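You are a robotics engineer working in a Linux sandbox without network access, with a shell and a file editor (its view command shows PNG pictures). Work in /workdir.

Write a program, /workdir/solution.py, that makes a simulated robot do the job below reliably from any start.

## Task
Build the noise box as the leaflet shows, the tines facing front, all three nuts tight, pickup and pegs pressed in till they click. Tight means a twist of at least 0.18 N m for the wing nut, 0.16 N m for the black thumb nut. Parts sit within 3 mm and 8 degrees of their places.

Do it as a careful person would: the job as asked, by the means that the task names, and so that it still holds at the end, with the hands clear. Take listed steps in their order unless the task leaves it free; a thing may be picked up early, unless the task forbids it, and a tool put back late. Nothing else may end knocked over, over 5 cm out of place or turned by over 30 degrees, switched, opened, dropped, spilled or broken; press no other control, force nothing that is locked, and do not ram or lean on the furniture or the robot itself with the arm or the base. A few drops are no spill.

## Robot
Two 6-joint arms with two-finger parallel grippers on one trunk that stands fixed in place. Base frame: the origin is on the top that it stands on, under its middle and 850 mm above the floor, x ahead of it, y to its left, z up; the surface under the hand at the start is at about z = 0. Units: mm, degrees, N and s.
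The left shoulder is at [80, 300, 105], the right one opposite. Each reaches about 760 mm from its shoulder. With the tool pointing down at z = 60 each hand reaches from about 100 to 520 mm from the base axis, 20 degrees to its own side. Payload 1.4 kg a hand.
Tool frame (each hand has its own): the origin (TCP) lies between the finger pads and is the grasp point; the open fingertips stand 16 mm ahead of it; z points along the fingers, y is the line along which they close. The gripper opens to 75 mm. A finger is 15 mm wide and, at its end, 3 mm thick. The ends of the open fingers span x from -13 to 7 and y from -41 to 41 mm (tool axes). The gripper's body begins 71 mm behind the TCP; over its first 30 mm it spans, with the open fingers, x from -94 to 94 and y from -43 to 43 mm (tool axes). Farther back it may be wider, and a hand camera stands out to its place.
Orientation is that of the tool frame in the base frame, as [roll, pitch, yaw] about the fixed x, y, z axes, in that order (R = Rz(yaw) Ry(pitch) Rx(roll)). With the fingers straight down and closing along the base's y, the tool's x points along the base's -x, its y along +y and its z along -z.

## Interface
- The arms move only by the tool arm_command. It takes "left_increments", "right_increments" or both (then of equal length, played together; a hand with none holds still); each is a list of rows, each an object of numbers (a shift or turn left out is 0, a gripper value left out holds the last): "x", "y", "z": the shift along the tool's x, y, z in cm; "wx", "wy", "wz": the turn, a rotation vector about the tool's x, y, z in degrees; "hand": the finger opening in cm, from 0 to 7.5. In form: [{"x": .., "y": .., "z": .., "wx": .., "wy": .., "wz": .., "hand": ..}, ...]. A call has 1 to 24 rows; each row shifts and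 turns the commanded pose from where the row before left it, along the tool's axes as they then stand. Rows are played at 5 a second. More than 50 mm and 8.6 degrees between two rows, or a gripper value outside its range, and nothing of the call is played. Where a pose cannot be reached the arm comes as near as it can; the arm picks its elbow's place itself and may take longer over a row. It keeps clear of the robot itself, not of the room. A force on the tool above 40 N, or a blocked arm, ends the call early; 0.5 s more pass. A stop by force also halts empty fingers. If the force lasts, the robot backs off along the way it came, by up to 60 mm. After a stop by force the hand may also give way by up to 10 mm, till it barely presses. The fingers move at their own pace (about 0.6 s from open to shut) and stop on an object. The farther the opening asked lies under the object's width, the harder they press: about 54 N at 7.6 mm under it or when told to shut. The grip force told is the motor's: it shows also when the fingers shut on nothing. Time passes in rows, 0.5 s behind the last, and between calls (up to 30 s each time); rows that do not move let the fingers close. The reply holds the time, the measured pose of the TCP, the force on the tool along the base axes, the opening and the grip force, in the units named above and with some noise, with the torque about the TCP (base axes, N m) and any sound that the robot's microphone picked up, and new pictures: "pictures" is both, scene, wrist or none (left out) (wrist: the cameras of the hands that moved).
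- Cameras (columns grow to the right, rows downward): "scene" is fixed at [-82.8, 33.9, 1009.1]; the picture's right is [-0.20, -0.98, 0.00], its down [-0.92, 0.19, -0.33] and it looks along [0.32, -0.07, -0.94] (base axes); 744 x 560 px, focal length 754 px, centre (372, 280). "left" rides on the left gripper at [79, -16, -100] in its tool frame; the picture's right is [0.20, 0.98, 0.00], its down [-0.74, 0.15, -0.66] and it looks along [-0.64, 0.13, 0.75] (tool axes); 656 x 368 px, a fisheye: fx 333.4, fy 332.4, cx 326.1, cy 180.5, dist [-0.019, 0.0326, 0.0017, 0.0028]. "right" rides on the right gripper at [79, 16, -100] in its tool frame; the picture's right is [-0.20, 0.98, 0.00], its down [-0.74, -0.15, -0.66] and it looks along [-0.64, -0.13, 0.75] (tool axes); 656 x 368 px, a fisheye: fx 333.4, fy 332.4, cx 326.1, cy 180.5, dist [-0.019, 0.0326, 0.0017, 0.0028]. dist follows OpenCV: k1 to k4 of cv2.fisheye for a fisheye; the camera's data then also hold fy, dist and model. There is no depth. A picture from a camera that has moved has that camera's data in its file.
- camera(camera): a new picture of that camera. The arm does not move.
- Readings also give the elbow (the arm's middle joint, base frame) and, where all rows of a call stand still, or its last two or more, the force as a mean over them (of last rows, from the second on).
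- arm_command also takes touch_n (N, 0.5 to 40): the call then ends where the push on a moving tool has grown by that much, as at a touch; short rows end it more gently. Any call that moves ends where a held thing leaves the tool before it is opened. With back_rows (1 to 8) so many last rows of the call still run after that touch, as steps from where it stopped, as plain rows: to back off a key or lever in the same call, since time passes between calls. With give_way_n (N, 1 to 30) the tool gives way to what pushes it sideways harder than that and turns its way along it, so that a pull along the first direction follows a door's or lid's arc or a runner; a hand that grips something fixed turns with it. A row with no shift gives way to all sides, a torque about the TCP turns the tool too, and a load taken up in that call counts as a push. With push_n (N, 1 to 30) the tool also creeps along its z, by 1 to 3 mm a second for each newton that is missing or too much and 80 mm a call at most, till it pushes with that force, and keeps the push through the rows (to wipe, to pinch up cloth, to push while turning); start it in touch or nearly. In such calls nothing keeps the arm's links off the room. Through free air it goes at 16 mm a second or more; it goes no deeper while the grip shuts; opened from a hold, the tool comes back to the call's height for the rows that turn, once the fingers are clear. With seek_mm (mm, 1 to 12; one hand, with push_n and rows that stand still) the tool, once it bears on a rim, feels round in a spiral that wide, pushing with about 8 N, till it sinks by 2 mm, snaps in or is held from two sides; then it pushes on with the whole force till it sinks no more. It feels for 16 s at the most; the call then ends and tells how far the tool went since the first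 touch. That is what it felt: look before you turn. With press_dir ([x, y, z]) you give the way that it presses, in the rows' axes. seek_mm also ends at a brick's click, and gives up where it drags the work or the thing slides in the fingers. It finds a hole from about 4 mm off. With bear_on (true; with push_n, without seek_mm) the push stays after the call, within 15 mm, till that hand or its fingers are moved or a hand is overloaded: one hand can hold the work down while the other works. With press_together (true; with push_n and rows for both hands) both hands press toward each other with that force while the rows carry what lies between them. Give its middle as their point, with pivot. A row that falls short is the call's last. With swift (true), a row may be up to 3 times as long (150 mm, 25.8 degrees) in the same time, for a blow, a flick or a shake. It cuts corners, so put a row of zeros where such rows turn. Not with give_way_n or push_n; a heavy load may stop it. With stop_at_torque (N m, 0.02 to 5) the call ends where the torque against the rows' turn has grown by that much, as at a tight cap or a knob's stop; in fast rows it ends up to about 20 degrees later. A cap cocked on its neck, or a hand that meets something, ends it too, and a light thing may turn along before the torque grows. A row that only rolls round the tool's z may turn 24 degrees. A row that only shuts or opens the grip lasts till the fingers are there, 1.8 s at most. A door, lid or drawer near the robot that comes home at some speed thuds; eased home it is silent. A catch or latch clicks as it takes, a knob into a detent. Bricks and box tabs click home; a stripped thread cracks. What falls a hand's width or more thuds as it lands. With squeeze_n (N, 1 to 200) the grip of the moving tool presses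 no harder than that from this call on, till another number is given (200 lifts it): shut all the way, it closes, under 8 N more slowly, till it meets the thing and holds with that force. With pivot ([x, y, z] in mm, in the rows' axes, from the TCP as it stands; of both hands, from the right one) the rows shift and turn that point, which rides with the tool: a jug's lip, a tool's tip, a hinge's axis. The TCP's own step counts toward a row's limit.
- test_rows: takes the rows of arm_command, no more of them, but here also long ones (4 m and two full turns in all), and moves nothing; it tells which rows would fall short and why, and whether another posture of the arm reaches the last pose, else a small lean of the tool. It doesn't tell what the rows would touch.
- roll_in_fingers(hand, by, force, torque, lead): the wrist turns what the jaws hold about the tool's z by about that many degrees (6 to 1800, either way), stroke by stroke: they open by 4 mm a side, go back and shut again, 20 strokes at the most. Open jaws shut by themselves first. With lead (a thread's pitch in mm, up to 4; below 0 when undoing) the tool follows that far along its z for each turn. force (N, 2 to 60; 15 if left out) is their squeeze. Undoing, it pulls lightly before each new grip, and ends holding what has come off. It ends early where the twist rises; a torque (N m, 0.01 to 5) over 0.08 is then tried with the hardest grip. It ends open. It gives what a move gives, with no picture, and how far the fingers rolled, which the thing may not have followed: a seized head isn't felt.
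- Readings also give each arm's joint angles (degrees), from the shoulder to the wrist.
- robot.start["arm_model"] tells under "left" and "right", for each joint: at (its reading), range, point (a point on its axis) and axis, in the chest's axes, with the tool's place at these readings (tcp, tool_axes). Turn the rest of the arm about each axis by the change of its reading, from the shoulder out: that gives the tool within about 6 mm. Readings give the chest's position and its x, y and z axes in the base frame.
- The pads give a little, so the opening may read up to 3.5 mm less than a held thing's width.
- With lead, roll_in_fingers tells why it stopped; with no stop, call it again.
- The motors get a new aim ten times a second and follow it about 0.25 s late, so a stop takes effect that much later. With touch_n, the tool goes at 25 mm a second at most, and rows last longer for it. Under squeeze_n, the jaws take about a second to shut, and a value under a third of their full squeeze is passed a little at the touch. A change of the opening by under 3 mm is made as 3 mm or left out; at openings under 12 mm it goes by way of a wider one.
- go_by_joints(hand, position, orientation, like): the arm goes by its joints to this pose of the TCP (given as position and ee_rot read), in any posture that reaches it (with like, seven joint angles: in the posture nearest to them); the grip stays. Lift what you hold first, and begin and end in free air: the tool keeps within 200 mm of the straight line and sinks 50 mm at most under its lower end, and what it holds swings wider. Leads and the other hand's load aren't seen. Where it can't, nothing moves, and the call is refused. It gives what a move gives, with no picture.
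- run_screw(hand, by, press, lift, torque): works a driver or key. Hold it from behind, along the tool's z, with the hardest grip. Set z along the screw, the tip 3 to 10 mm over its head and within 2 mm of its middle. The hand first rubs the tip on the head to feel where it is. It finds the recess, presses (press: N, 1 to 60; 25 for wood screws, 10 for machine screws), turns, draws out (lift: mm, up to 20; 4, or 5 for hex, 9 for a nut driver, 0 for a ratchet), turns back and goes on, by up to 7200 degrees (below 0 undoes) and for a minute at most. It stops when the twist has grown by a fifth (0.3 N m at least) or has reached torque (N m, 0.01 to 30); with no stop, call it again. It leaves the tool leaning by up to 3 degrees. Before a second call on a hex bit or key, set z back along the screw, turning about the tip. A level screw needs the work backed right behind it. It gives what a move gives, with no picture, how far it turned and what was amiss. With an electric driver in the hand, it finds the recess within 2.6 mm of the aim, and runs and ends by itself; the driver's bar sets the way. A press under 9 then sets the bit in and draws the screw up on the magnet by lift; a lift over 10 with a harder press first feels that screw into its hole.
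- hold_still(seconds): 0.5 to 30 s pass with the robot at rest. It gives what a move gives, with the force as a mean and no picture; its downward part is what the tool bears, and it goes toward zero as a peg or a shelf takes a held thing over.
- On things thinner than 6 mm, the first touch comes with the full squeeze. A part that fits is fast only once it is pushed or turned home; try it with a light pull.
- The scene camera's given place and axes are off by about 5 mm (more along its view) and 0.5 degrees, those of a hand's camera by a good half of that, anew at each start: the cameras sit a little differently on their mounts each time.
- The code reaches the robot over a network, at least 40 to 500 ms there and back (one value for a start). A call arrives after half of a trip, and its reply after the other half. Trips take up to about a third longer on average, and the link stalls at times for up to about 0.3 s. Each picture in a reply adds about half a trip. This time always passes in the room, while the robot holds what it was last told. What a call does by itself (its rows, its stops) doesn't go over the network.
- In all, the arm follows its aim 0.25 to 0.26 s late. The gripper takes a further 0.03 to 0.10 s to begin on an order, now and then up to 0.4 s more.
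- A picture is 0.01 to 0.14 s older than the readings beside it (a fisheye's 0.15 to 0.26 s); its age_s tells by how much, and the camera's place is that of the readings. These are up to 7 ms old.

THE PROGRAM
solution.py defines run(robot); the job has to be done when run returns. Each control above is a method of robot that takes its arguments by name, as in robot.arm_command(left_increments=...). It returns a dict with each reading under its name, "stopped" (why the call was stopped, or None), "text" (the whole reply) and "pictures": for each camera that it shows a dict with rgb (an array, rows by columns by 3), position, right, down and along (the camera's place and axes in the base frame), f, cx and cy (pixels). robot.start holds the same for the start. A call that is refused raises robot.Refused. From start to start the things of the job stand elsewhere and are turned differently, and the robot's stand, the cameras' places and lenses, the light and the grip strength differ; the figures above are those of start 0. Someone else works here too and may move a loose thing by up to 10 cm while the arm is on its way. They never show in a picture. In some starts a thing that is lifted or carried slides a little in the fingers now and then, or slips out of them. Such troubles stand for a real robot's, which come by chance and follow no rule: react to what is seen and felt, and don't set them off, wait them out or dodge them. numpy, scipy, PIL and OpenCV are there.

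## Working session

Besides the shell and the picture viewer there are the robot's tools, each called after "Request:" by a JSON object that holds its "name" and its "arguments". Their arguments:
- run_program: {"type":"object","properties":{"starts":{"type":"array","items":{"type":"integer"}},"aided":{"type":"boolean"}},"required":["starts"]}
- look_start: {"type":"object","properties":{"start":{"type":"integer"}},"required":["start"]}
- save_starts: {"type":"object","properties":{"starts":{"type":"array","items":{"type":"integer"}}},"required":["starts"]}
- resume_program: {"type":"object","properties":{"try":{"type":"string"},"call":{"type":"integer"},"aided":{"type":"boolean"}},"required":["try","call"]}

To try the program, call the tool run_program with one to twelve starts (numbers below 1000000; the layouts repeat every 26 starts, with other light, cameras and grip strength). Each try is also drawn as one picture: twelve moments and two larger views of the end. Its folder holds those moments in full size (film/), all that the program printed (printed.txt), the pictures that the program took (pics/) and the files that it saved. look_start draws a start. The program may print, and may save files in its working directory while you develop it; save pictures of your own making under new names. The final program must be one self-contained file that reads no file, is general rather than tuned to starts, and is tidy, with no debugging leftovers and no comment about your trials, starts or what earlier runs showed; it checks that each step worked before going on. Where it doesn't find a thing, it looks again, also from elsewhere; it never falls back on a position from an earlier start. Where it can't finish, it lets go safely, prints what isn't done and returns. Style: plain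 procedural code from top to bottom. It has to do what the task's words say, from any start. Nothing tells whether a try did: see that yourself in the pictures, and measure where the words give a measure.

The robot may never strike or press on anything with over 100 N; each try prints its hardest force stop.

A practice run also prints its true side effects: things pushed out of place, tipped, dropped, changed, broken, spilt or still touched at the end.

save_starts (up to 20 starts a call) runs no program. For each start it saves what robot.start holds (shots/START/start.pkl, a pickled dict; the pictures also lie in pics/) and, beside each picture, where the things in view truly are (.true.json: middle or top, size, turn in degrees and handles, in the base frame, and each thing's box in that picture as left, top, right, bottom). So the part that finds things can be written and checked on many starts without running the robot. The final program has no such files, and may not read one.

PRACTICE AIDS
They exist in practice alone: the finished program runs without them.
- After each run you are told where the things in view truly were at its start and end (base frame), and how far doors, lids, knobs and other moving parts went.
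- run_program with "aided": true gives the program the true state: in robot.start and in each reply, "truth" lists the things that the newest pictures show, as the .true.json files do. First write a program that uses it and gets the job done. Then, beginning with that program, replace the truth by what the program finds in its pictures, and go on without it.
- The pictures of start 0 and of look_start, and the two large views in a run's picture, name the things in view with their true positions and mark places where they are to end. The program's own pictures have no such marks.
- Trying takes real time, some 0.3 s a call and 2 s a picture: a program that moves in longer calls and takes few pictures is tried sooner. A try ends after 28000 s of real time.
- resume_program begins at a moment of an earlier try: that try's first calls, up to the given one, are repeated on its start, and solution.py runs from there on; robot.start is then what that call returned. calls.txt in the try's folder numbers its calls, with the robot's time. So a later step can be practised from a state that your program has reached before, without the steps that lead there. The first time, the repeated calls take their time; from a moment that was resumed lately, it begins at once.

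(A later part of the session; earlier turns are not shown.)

View /workdir/v/sheet2.png

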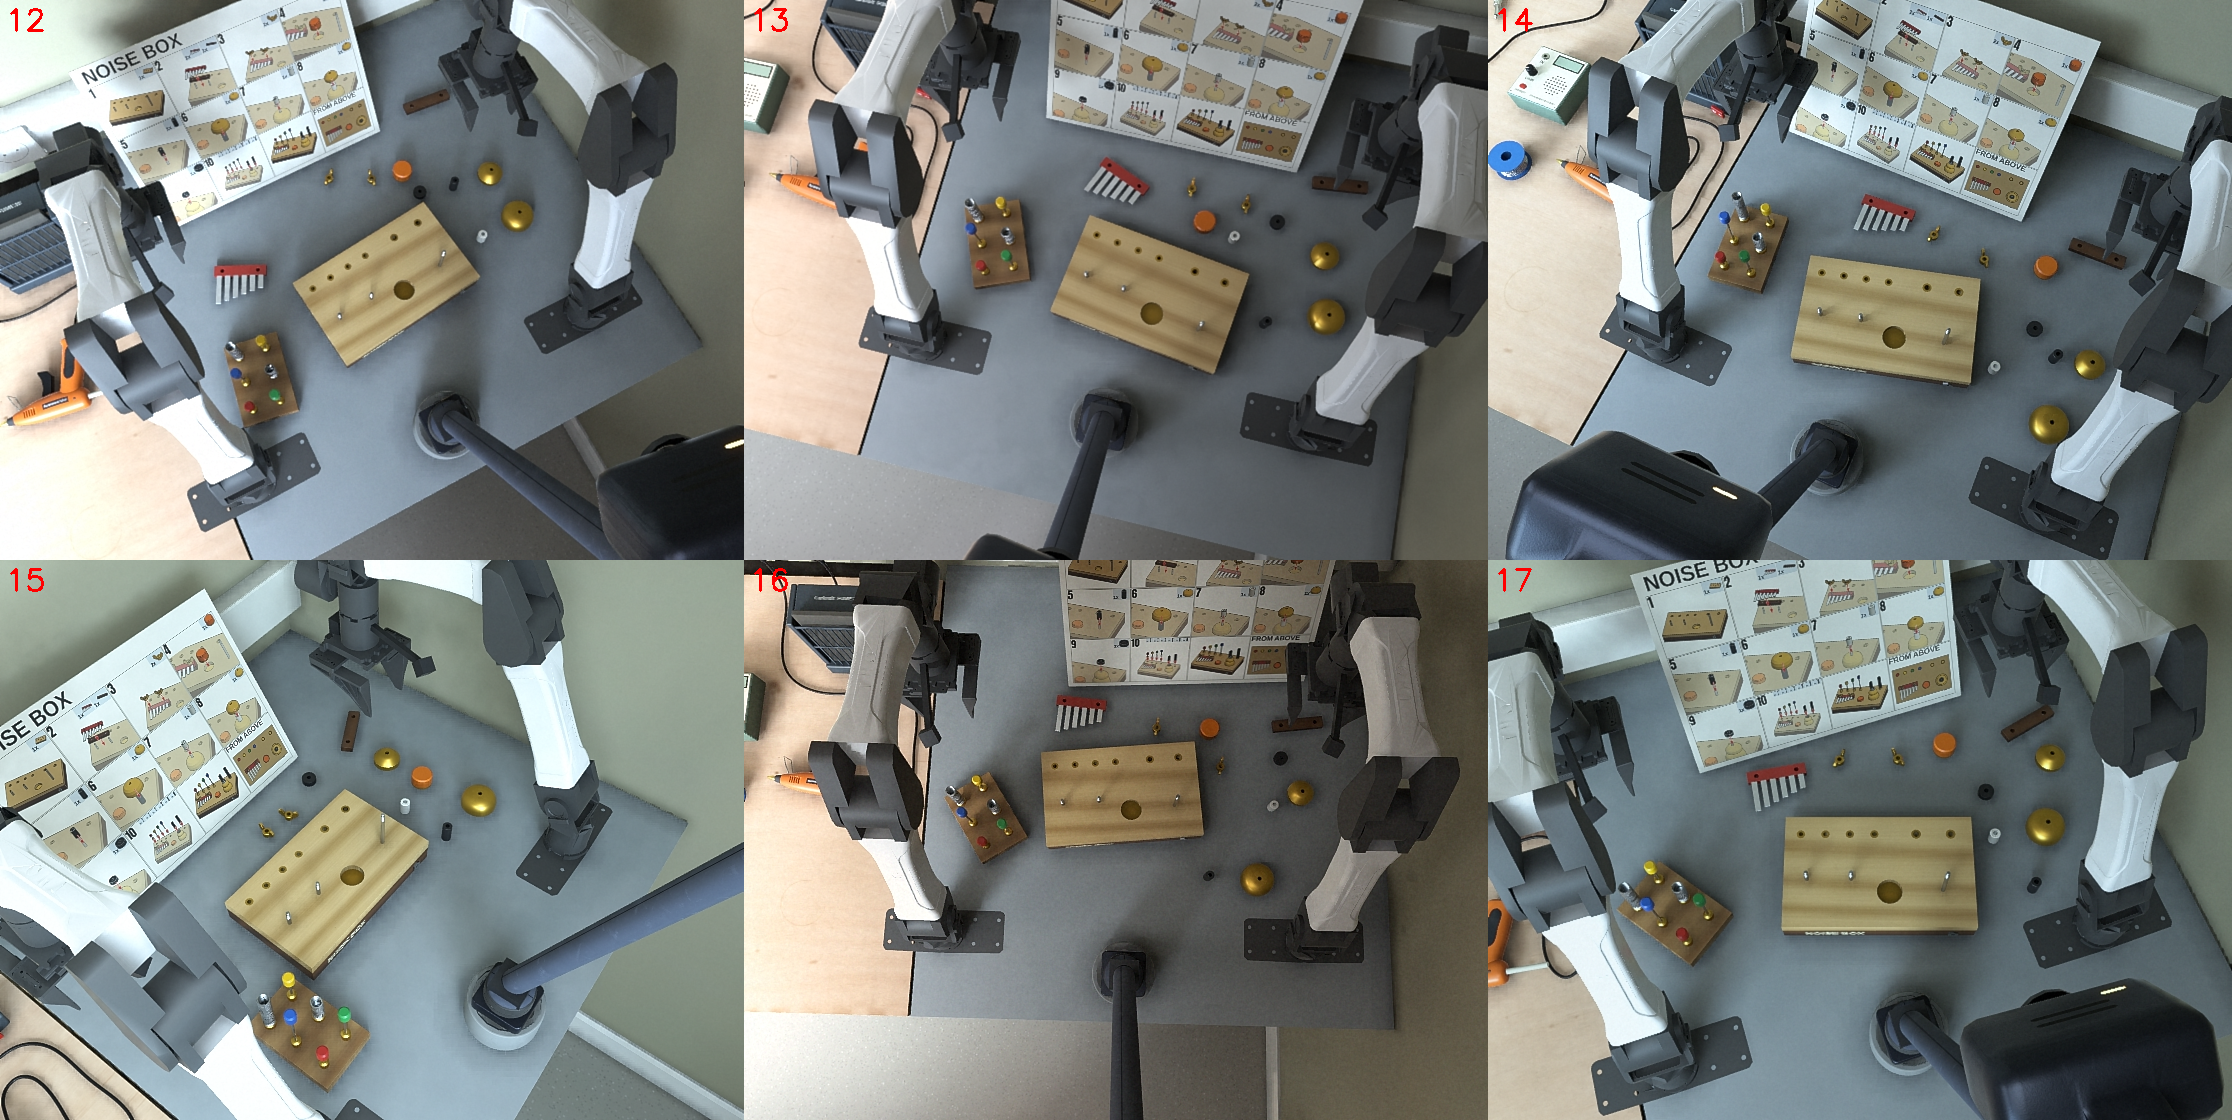

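View /workdir/v/sheet3.png

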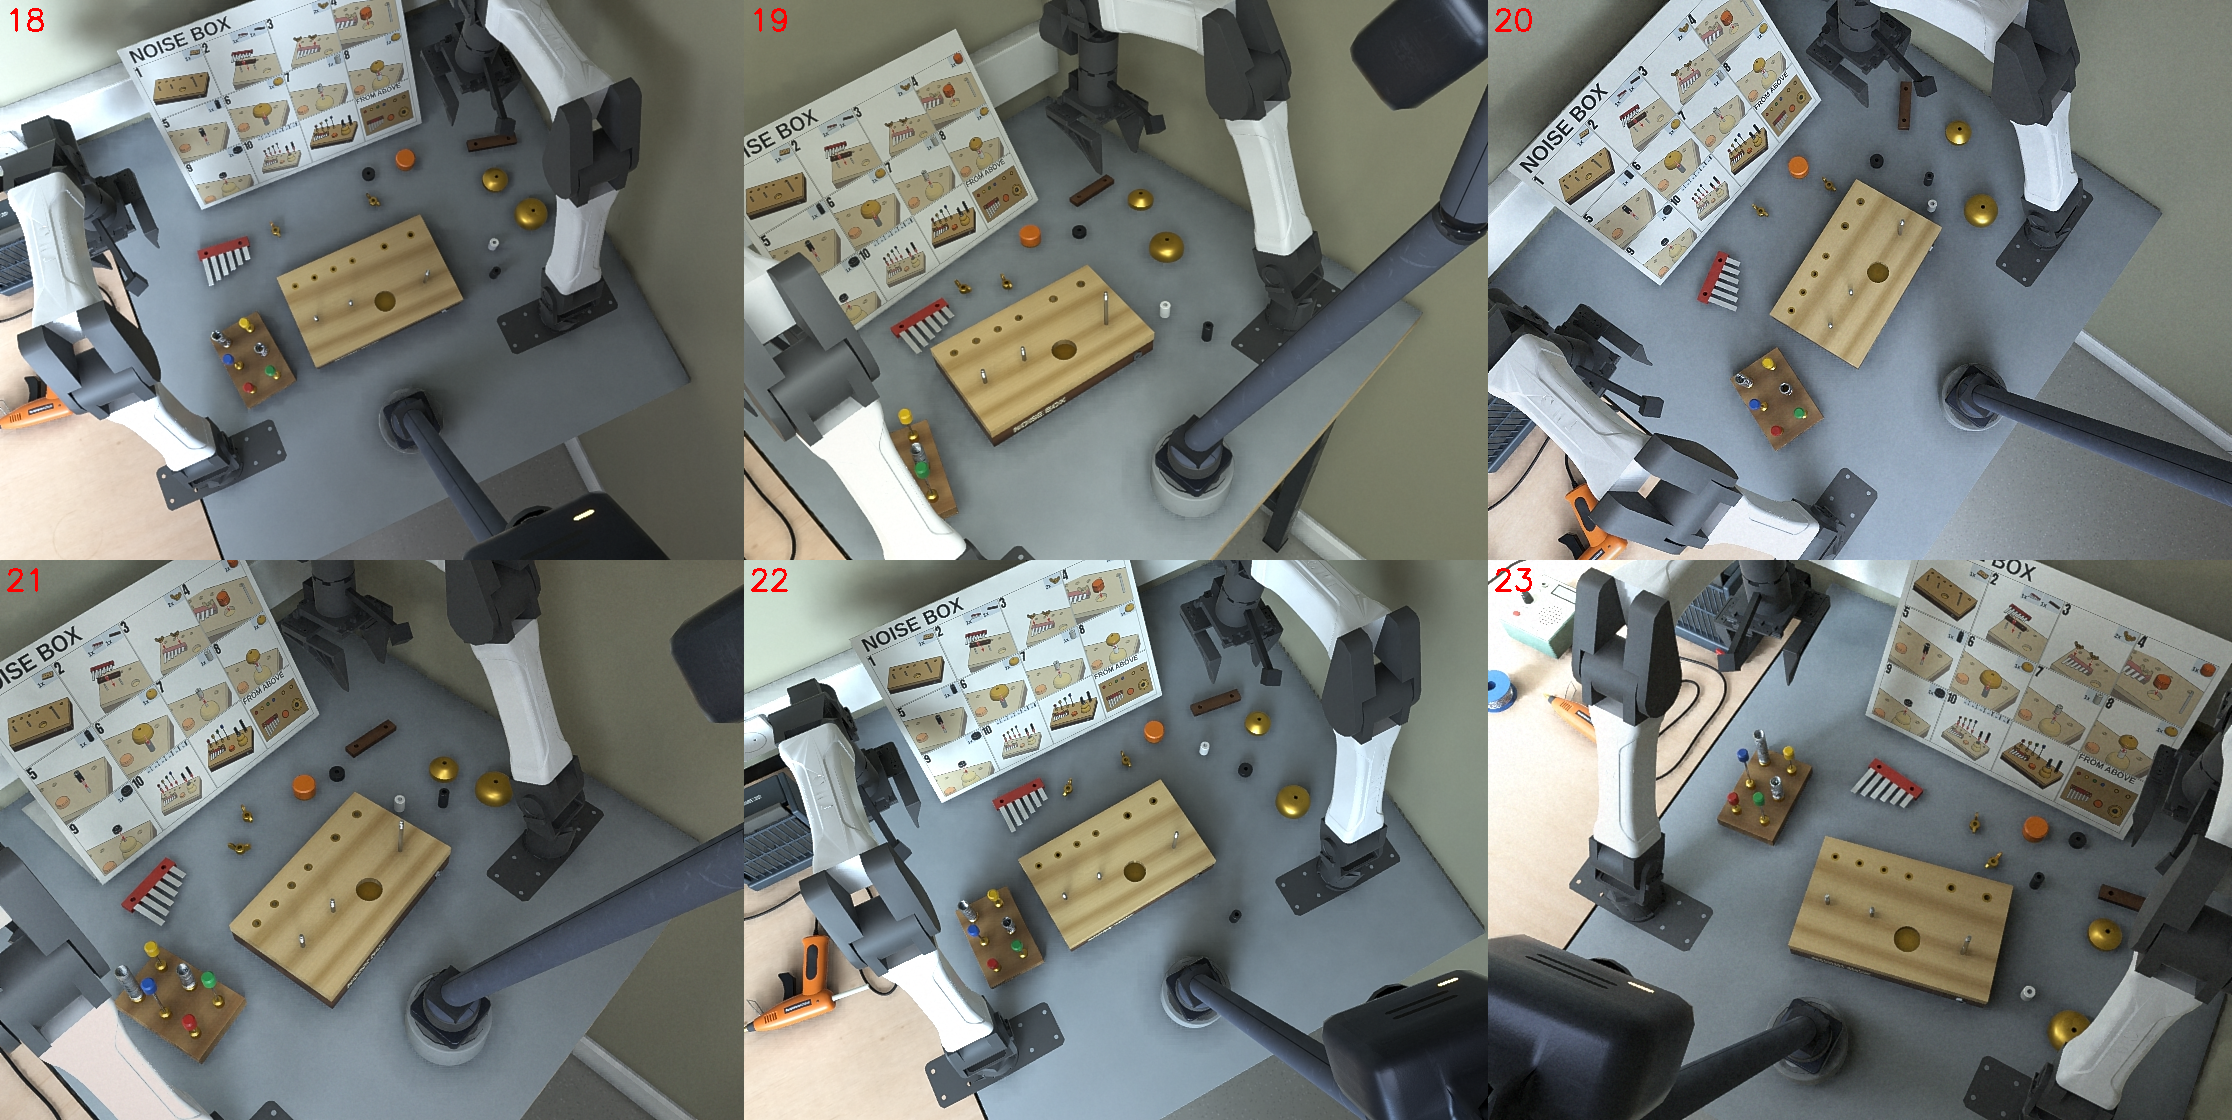

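```bash
cd /workdir; python3 -c "
import pickle,numpy as np,cv2
d=pickle.load(open(f'shots/3/start.pkl','rb'))
im=d['pictures']['scene']['rgb'][:,:,::-1]
cv2.imwrite('v/a.png',cv2.resize(im[0:225,195:530],None,fx=5,fy=5,interpolation=cv2.INTER_CUBIC))
"
```

```text
(no output)
```

View /workdir/v/a.png

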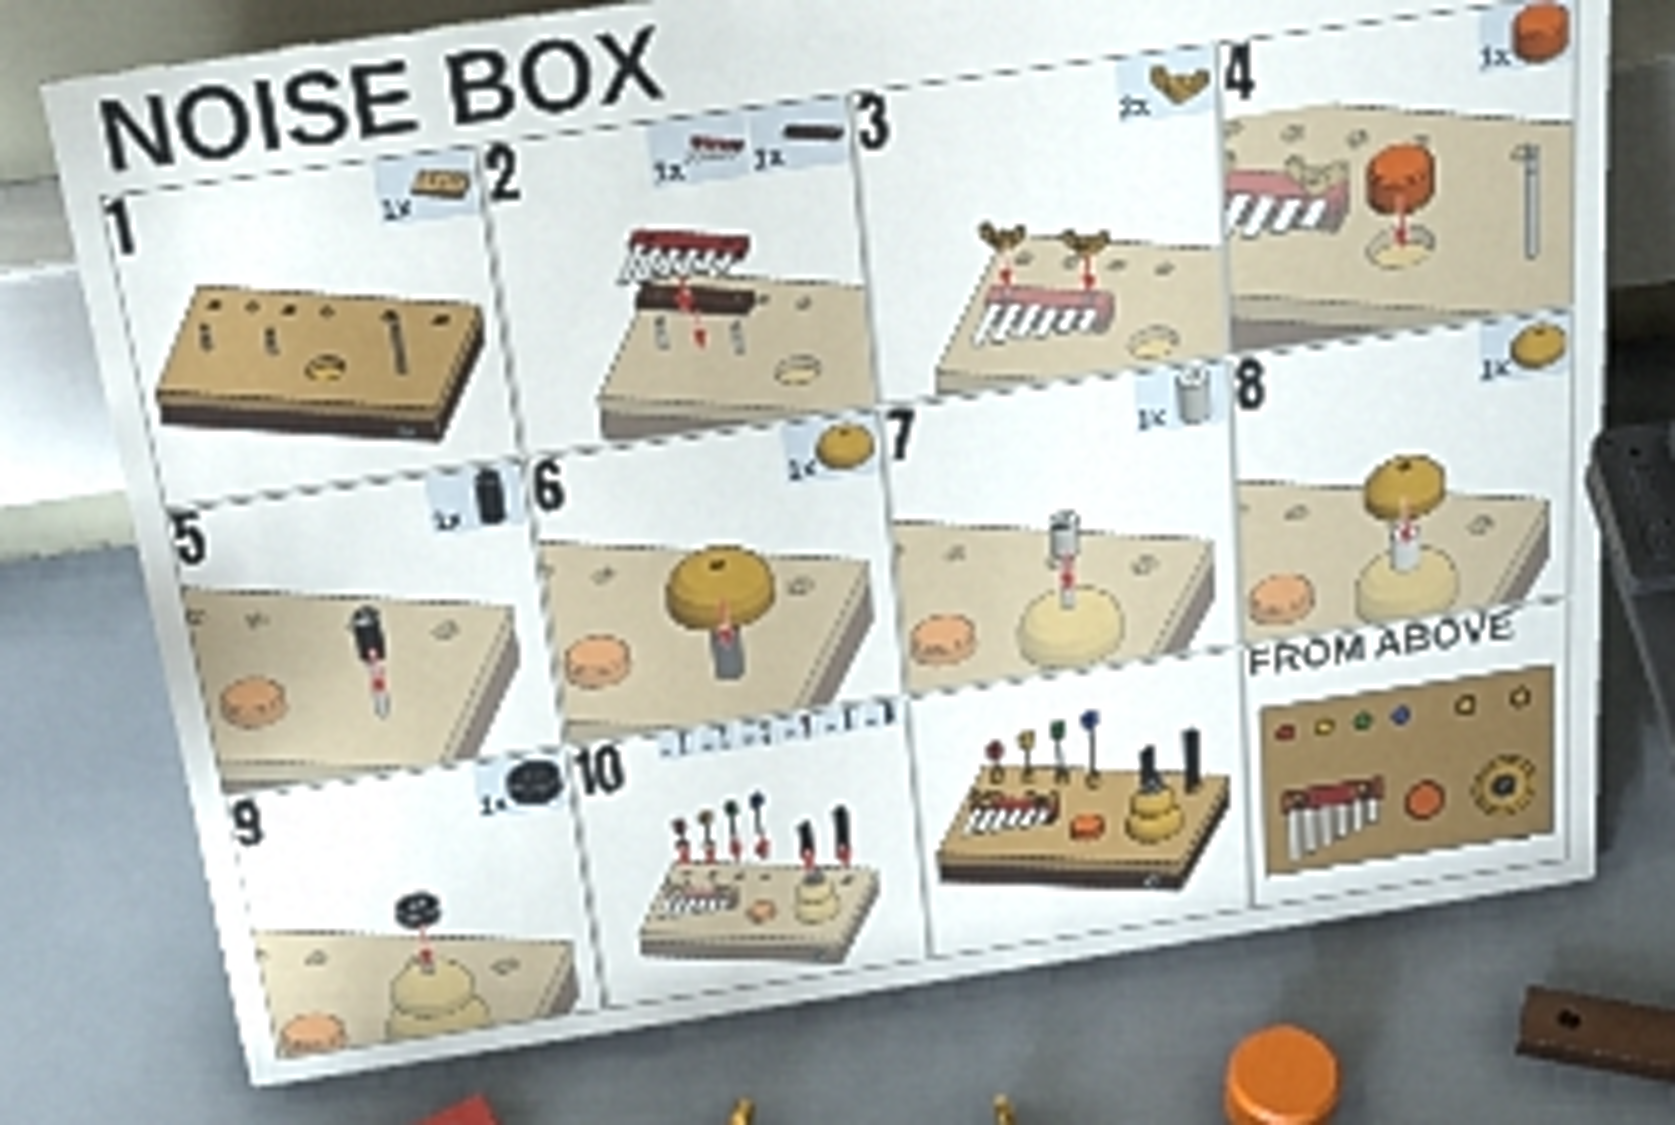

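Request:
{"name": "look_start", "arguments": {"start": 9}}

```text
time_s: 0.0
left_position: [398.7, 291.8, 116.0]
left_ee_rot: [-178.8, 0.0, -179.5]
left_wrist_force: [-0.4, 0.8, -0.8]
left_wrist_torque: [-0.01, 0.0, -0.05]
left_opening: 75.0
left_finger_force: 0.0
left_joint angles: [0.7, 24.8, 0.0, 76.2, 78.9, 88.8, 1.2]
left_elbow: [191.1, 298.0, 344.9]
right_position: [398.5, -292.5, 122.5]
right_ee_rot: [178.7, -0.5, 179.4]
right_wrist_force: [0.3, -0.3, 0.3]
right_wrist_torque: [0.06, 0.04, -0.01]
right_opening: 75.0
right_finger_force: 0.1
right_joint angles: [0.5, 25.4, 0.0, 74.1, 81.0, 88.7, 1.1]
right_elbow: [193.2, -299.0, 342.9]
chest position: [-0.1, 0.1, 105.0]
chest axes: [[1.0, 0.0, 0.0], [0.0, 1.0, 0.0], [0.0, 0.0, 1.0]]
pictures: runs/003_start9/pics/000_scene.png, runs/003_start9/pics/000_right.png, runs/003_start9/pics/000_left.png
```

View /workdir/runs/003_start9/pics/000_scene.png

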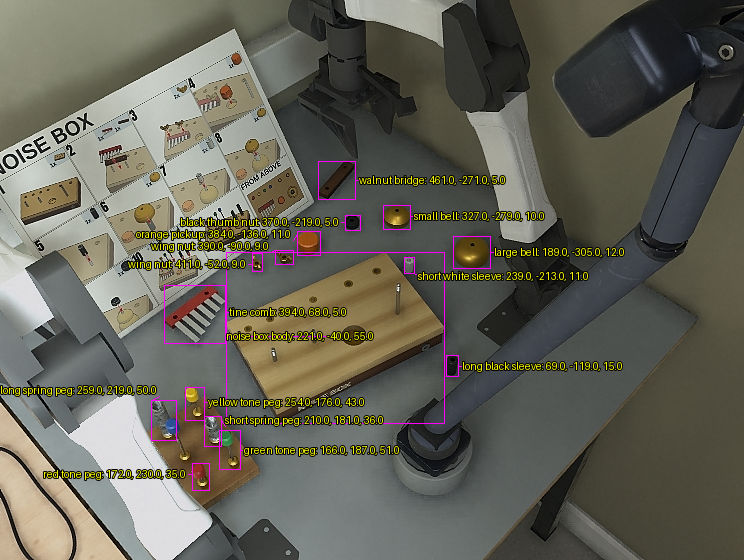

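```bash
cd /workdir; ls -R runs | head -30; python3 -c "
import json,numpy as np
for s in range(26):
    T=json.load(open(f'shots/{s}/pics/000_scene.true.json'))['things']
    print(s,' | '.join(f\"{''.join(w[0] for w in t['name'].split())} {t['centre'][0]:.0f},{t['centre'][1]:.0f}\"+(f\",{t['yaw']:.0f}\" if t['name'] in('noise box body','walnut bridge','tine comb','wing nut','yellow tone peg') else '') for t in T if 'peg' not in t['name'] or 'yellow' in t['name'] or 'red' in t['name']))
"
```

```text
runs:
003_start9

runs/003_start9:
pics

runs/003_start9/pics:
000_left.json
000_left.png
000_right.json
000_right.png
000_scene.json
000_scene.png
0 nbb 208,-22,-92 | wb 323,-348,-50 | tc 361,123,-69 | lbs 152,-227 | lb 167,-288 | sws 205,-225 | sb 447,-238 | wn 390,-24,-53 | wn 376,-71,29 | op 387,-169 | btn 314,-214 | rtp 163,211 | ytp 261,201,-69
1 nbb 247,0,-80 | wb 400,-281,-103 | tc 396,85,-90 | lbs 170,-202 | lb 181,-279 | sws 204,-184 | sb 281,-283 | wn 405,-14,-19 | wn 397,-96,23 | op 418,-168 | btn 300,-173 | rtp 206,280 | ytp 270,205,-113
2 nbb 276,-30,-92 | wb 493,-288,-92 | tc 438,61,-71 | lbs 131,-81 | lb 164,-256 | sws 242,-254 | sb 376,-276 | wn 438,-41,-2 | wn 403,-97,10 | op 429,-164 | btn 459,-103 | rtp 319,257 | ytp 403,205,-95
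3 nbb 232,4,-98 | wb 408,-264,-112 | tc 404,125,-71 | lbs 89,-121 | lb 217,-316 | sws 231,-246 | sb 339,-266 | wn 417,24,-34 | wn 402,-62,11 | op 409,-145 | btn 363,-166 | rtp 192,272 | ytp 282,233,-86
4 nbb 199,-18,-83 | wb 397,-292,-68 | tc 391,135,-97 | lbs 146,-232 | lb 215,-334 | sws 360,-95 | sb 327,-314 | wn 350,27,-17 | wn 344,-41,-18 | op 393,-148 | btn 218,-255 | rtp 203,280 | ytp 291,237,-89
5 nbb 260,-25,-90 | wb 389,-339,-77 | tc 426,91,-65 | lbs 357,-197 | lb 162,-258 | sws 394,-202 | sb 501,-238 | wn 391,-5,-30 | wn 430,-99,39 | op 430,-155 | btn 280,-258 | rtp 179,192 | ytp 274,166,-79
6 nbb 272,15,-90 | wb 431,-280,-90 | tc 449,58,-89 | lbs 264,-177 | lb 166,-298 | sws 196,-204 | sb 338,-284 | wn 402,-33,-7 | wn 463,-25,36 | op 383,-163 | btn 272,-279 | rtp 309,234 | ytp 406,214,-75
7 nbb 197,-7,-74 | wb 348,-293,-89 | tc 392,127,-92 | lbs 215,-191 | lb 195,-314 | sws 201,-231 | sb 284,-350 | wn 387,-11,15 | wn 380,-104,-18 | op 392,-161 | btn 297,-251 | rtp 260,270 | ytp 349,228,-89
8 nbb 209,-39,-74 | wb 384,-291,-106 | tc 391,60,-83 | lbs 171,-216 | lb 188,-283 | sws 277,-241 | sb 294,-292 | wn 362,-35,13 | wn 417,-105,0 | op 415,-179 | btn 359,-204 | rtp 192,216 | ytp 287,190,-79
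9 nbb 221,-40,-105 | wb 461,-271,-75 | tc 394,68,-87 | lbs 69,-119 | lb 189,-305 | sws 239,-213 | sb 327,-279 | wn 411,-52,-20 | wn 390,-90,10 | op 384,-136 | btn 370,-219 | rtp 172,230 | ytp 254,176,-97
10 nbb 203,-25,-76 | wb 389,-296,-83 | tc 369,86,-95 | lbs 165,-240 | lb 228,-328 | sws 241,-247 | sb 333,-340 | wn 399,-8,9 | wn 411,-121,-15 | op 386,-189 | btn 310,-200 | rtp 282,216 | ytp 369,171,-91
11 nbb 196,-32,-114 | wb 397,-288,-89 | tc 412,116,-106 | lbs 190,-226 | lb 159,-315 | sws 365,-145 | sb 251,-272 | wn 430,-27,-23 | wn 397,-87,8 | op 394,-187 | btn 338,-227 | rtp 228,224 | ytp 324,204,-75
12 nbb 246,-23,-83 | wb 534,-256,-94 | tc 360,195,-115 | lbs 358,-215 | lb 258,-288 | sws 251,-211 | sb 351,-287 | wn 471,-25,-48 | wn 436,-92,-10 | op 424,-147 | btn 375,-157 | rtp 157,255 | ytp 237,198,-99
13 nbb 203,-24,-98 | wb 452,-285,-84 | tc 367,68,-113 | lbs 201,-206 | lb 233,-297 | sws 325,-134 | sb 329,-280 | wn 392,-52,1 | wn 384,-143,2 | op 339,-84 | btn 367,-197 | rtp 183,232 | ytp 281,225,-68
14 nbb 218,1,-75 | wb 459,-260,-90 | tc 379,75,-88 | lbs 268,-248 | lb 171,-271 | sws 217,-171 | sb 280,-300 | wn 386,-10,-14 | wn 377,-99,32 | op 401,-192 | btn 300,-208 | rtp 201,267 | ytp 293,234,-83
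15 nbb 301,-23,-92 | wb 466,-290,-62 | tc 317,209,-101 | lbs 213,-198 | lb 208,-286 | sws 294,-205 | sb 378,-274 | wn 440,-41,-6 | wn 434,-86,22 | op 306,-270 | btn 455,-163 | rtp 142,193 | ytp 230,149,-90
16 nbb 295,11,-84 | wb 437,-296,-83 | tc 442,88,-95 | lbs 163,-139 | lb 160,-222 | sws 287,-250 | sb 312,-299 | wn 423,-48,-8 | wn 356,-160,-10 | op 422,-140 | btn 374,-266 | rtp 204,235 | ytp 302,245,-57
17 nbb 215,-33,-108 | wb 386,-333,-76 | tc 398,61,-97 | lbs 137,-235 | lb 217,-289 | sws 224,-211 | sb 319,-341 | wn 414,-38,-46 | wn 388,-122,14 | op 387,-196 | btn 296,-228 | rtp 206,240 | ytp 303,257,-54
18 nbb 217,-26,-89 | wb 382,-338,-103 | tc 367,173,-96 | lbs 162,-231 | lb 233,-338 | sws 209,-253 | sb 315,-310 | wn 385,77,8 | wn 366,-98,24 | op 412,-181 | btn 416,-112 | rtp 146,209 | ytp 239,176,-83
19 nbb 266,-3,-100 | wb 465,-299,-92 | tc 428,77,-96 | lbs 124,-187 | lb 282,-282 | sws 197,-179 | sb 388,-338 | wn 408,-56,-13 | wn 449,-5,9 | op 455,-147 | btn 408,-212 | ytp 285,205,-112
20 nbb 260,-48,-84 | wb 380,-339,-56 | tc 422,91,-74 | lbs 265,-250 | lb 164,-262 | sws 234,-217 | sb 276,-354 | wn 393,-143,-10 | wn 455,-37,2 | op 453,-136 | btn 356,-227 | rtp 204,219 | ytp 274,150,-108
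21 nbb 207,-43,-84 | wb 372,-279,-97 | tc 395,112,-81 | lbs 211,-256 | lb 170,-324 | sws 254,-209 | sb 249,-305 | wn 404,-49,-17 | wn 370,-5,38 | op 377,-139 | btn 362,-192 | rtp 207,210 | ytp 302,183,-79
22 nbb 228,9,-87 | wb 412,-281,-97 | tc 393,95,-90 | lbs 70,-113 | lb 192,-298 | sws 343,-217 | sb 343,-324 | wn 386,18,-46 | wn 387,-91,1 | op 410,-158 | btn 278,-260 | rtp 169,243 | ytp 257,200,-90
23 nbb 195,-32,-78 | wb 373,-294,-82 | tc 367,81,-100 | lbs 335,-168 | lb 168,-285 | sws 187,-218 | sb 311,-278 | wn 336,-103,-19 | wn 377,-57,16 | op 408,-136 | btn 424,-195 | rtp 230,247 | ytp 322,211,-85
24 nbb 247,-16,-113 | wb 452,-232,-82 | tc 444,72,-103 | lbs 194,-213 | lb 282,-298 | sws 396,-127 | sb 380,-331 | wn 452,-27,-38 | wn 445,-91,19 | op 448,-136 | btn 387,-198 | rtp 160,228 | ytp 248,184,-90
25 nbb 223,-40,-86 | wb 334,-294,-126 | tc 369,64,-76 | lbs 212,-208 | lb 150,-289 | sws 136,-230 | sb 243,-265 | wn 348,-40,5 | wn 421,-131,22 | op 399,-195 | btn 352,-118 | rtp 243,221 | ytp 331,176,-90
```

```bash
cd /workdir; cat > solution.py <<'EOF'
import os, time, numpy as np
def run(robot):
    print(os.getcwd(), [k for k in robot.start], [a for a in dir(robot) if not a.startswith('_')])
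    print(robot.start.get('truth'))
    def show(tag, r):
        print(tag, r['time_s'], r['left_position'], r['left_ee_rot'], r['left_wrist_force'], r['left_opening'], r['left_joint angles'], r['stopped'])
    show('start', robot.start)
    for i in range(3):
        r = robot.arm_command(left_increments=[{'x': 0}]); show('zero', r)
    print(r['text']); print([k for k in r])
    for d in [{'z': -2}, {'z': 2}, {'x': 3}, {'x': 3}, {'x': -3}, {'x': -3}]:
        r = robot.arm_command(left_increments=[d]); show(str(d), r)
        r = robot.hold_still(seconds=0.5); show('  hold', r)
    for ax in 'xyz':
        for sg in (1, -1):
            for i in range(6):
                r = robot.arm_command(left_increments=[{ax: 0.1*sg}]); show(ax+str(sg), r)
    r = robot.test_rows(left_increments=[{'z': -10}]); print(r)
    for h in (7.5, 5, 3, 1.5, 0):
        r = robot.arm_command(left_increments=[{'hand': h}, {}, {}], right_increments=[{'hand': h}, {}, {}], pictures='wrist'); show('hand', r)
    print(r['text']); print(r.get('truth'))
    t = time.time(); a = np.random.rand(1500, 1500); a @ a; print('matmul', time.time() - t, os.cpu_count())
EOF
```

```text
(no output)
```

Request:
{"name": "run_program", "arguments": {"starts": [0], "aided": true}}

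```text
start 0: the program ran to its end; ended at 70 s after 57 calls; force stops 0; side effects: none; picture: runs/004_start0/film.png
truly, at the start (base frame, mm): noise box body middle [208.0, -22.0, 55.0], turned -92.0 degrees; walnut bridge middle [323.0, -348.0, 5.0], turned -50.0 degrees; tine comb middle [361.0, 123.0, 5.0], turned -69.0 degrees; long black sleeve middle [152.0, -227.0, 15.0], turned -116.0 degrees; large bell middle [167.0, -288.0, 12.0], turned -103.0 degrees; short white sleeve middle [205.0, -225.0, 11.0], turned -102.0 degrees; small bell middle [447.0, -238.0, 10.0], turned -80.0 degrees; wing nut middle [390.0, -24.0, 9.0], turned -53.0 degrees; wing nut middle [376.0, -71.0, 9.0], turned 29.0 degrees; orange pickup middle [387.0, -169.0, 11.0], turned -111.0 degrees; black thumb nut middle [314.0, -214.0, 5.0], turned -69.0 degrees; short spring peg middle [220.0, 186.0, 36.0], turned -69.0 degrees; long spring peg middle [245.0, 242.0, 50.0], turned -69.0 degrees; red tone peg middle [163.0, 211.0, 35.0], turned -69.0 degrees; yellow tone peg middle [261.0, 201.0, 43.0], turned -69.0 degrees; green tone peg middle [179.0, 170.0, 51.0], turned -69.0 degrees
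truly, at the end (base frame, mm): noise box body middle [208.0, -22.0, 55.0], turned -92.0 degrees; walnut bridge middle [323.0, -348.0, 5.0], turned -50.0 degrees; tine comb middle [361.0, 123.0, 5.0], turned -69.0 degrees; long black sleeve middle [152.0, -227.0, 15.0], turned -116.0 degrees; large bell middle [167.0, -288.0, 12.0], turned -103.0 degrees; short white sleeve middle [205.0, -225.0, 11.0], turned -102.0 degrees; small bell middle [447.0, -238.0, 10.0], turned -80.0 degrees; wing nut middle [390.0, -24.0, 9.0], turned -53.0 degrees; wing nut middle [376.0, -71.0, 9.0], turned 29.0 degrees; orange pickup middle [387.0, -169.0, 11.0], turned -111.0 degrees; black thumb nut middle [314.0, -214.0, 5.0], turned -69.0 degrees; short spring peg middle [220.0, 186.0, 36.0], turned -69.0 degrees; long spring peg middle [245.0, 242.0, 50.0], turned -69.0 degrees; red tone peg middle [163.0, 211.0, 35.0], turned -69.0 degrees; yellow tone peg middle [261.0, 201.0, 43.0], turned -69.0 degrees; green tone peg middle [179.0, 170.0, 51.0], turned -69.0 degrees
.1, 343.0]
left joints allow a turn about the tool's z of: [120.0, -120.0]
right joints allow a turn about the tool's z of: [120.0, -120.0]
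chest position: [-0.1, -0.0, 104.9]
chest axes: [[1.0, 0.0, 0.0], [0.0, 1.0, 0.0], [0.0, 0.0, 1.0]]
[{'name': 'noise box body', 'centre': [208.0, -22.0, 55.0], 'size': [260.0, 160.0, 110.0], 'yaw': -92.0, 'tilt': 0, 'foot_top_z': [0.0, 110.0]}, {'name': 'walnut bridge', 'centre': [323.0, -348.0, 5.0], 'size': [88.0, 20.0, 10.0], 'yaw': -50.0, 'tilt': 0, 'foot_top_z': [0.0, 10.0]}, {'name': 'tine comb', 'centre': [361.0, 123.0, 5.0], 'size': [88.0, 66.0, 9.0], 'yaw': -69.0, 'tilt': 0, 'foot_top_z': [0.0, 9.0]}, {'name': 'long black sleeve', 'centre': [152.0, -227.0, 15.0], 'size': [15.0, 14.0, 30.0], 'yaw': -116.0, 'tilt': 0, 'foot_top_z': [0.0, 30.0]}, {'name': 'large bell', 'centre': [167.0, -288.0, 12.0], 'size': [56.0, 56.0, 24.0], 'yaw': -103.0, 'tilt': 0, 'foot_top_z': [0.0, 24.0]}, {'name': 'short white sleeve', 'centre': [205.0, -225.0, 11.0], 'size': [15.0, 14.0, 22.0], 'yaw': -102.0, 'tilt': 0, 'foot_top_z': [0.0, 22.0]}, {'name': 'small bell', 'centre': [447.0, -238.0, 10.0], 'size': [44.0, 44.0, 20.0], 'yaw': -80.0, 'tilt': 0, 'foot_top_z': [0.0, 20.0]}, {'name': 'wing nut', 'centre': [390.0, -24.0, 9.0], 'size': [32.0, 13.0, 17.0], 'yaw': -53.0, 'tilt': 0, 'foot_top_z': [0.0, 17.0]}, {'name': 'wing nut', 'centre': [376.0, -71.0, 9.0], 'size': [32.0, 13.0, 17.0], 'yaw': 29.0, 'tilt': 0, 'foot_top_z': [0.0, 17.0]}, {'name': 'orange pickup', 'centre': [387.0, -169.0, 11.0], 'size': [34.0, 34.0, 21.0], 'yaw': -111.0, 'tilt': 0, 'foot_top_z': [0.0, 21.0]}, {'name': 'black thumb nut', 'centre': [314.0, -214.0, 5.0], 'size': [24.0, 23.0, 10.0], 'yaw': -69.0, 'tilt': 0, 'foot_top_z': [0.0, 10.0]}, {'name': 'short spring peg', 'centre': [220.0, 186.0, 36.0], 'size': [17.0, 17.0, 60.0], 'yaw': -69.0, 'tilt': 0, 'foot_top_z': [6.0, 66.0]}, {'name': 'long spring peg', 'centre':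 [245.0, 242.0, 50.0], 'size': [17.0, 17.0, 88.0], 'yaw': -69.0, 'tilt': 0, 'foot_top_z': [6.0, 94.0]}, {'name': 'red tone peg', 'centre': [163.0, 211.0, 35.0], 'size': [15.0, 15.0, 58.0], 'yaw': -69.0, 'tilt': 0, 'foot_top_z': [6.0, 64.0]}, {'name': 'yellow tone peg', 'centre': [261.0, 201.0, 43.0], 'size': [15.0, 15.0, 74.0], 'yaw': -69.0, 'tilt': 0, 'foot_top_z': [6.0, 80.0]}, {'name': 'green tone peg', 'centre': [179.0, 170.0, 51.0], 'size': [15.0, 15.0, 90.0], 'yaw': -69.0, 'tilt': 0, 'foot_top_z': [6.0, 96.0]}]
matmul 0.15321612358093262 2
```

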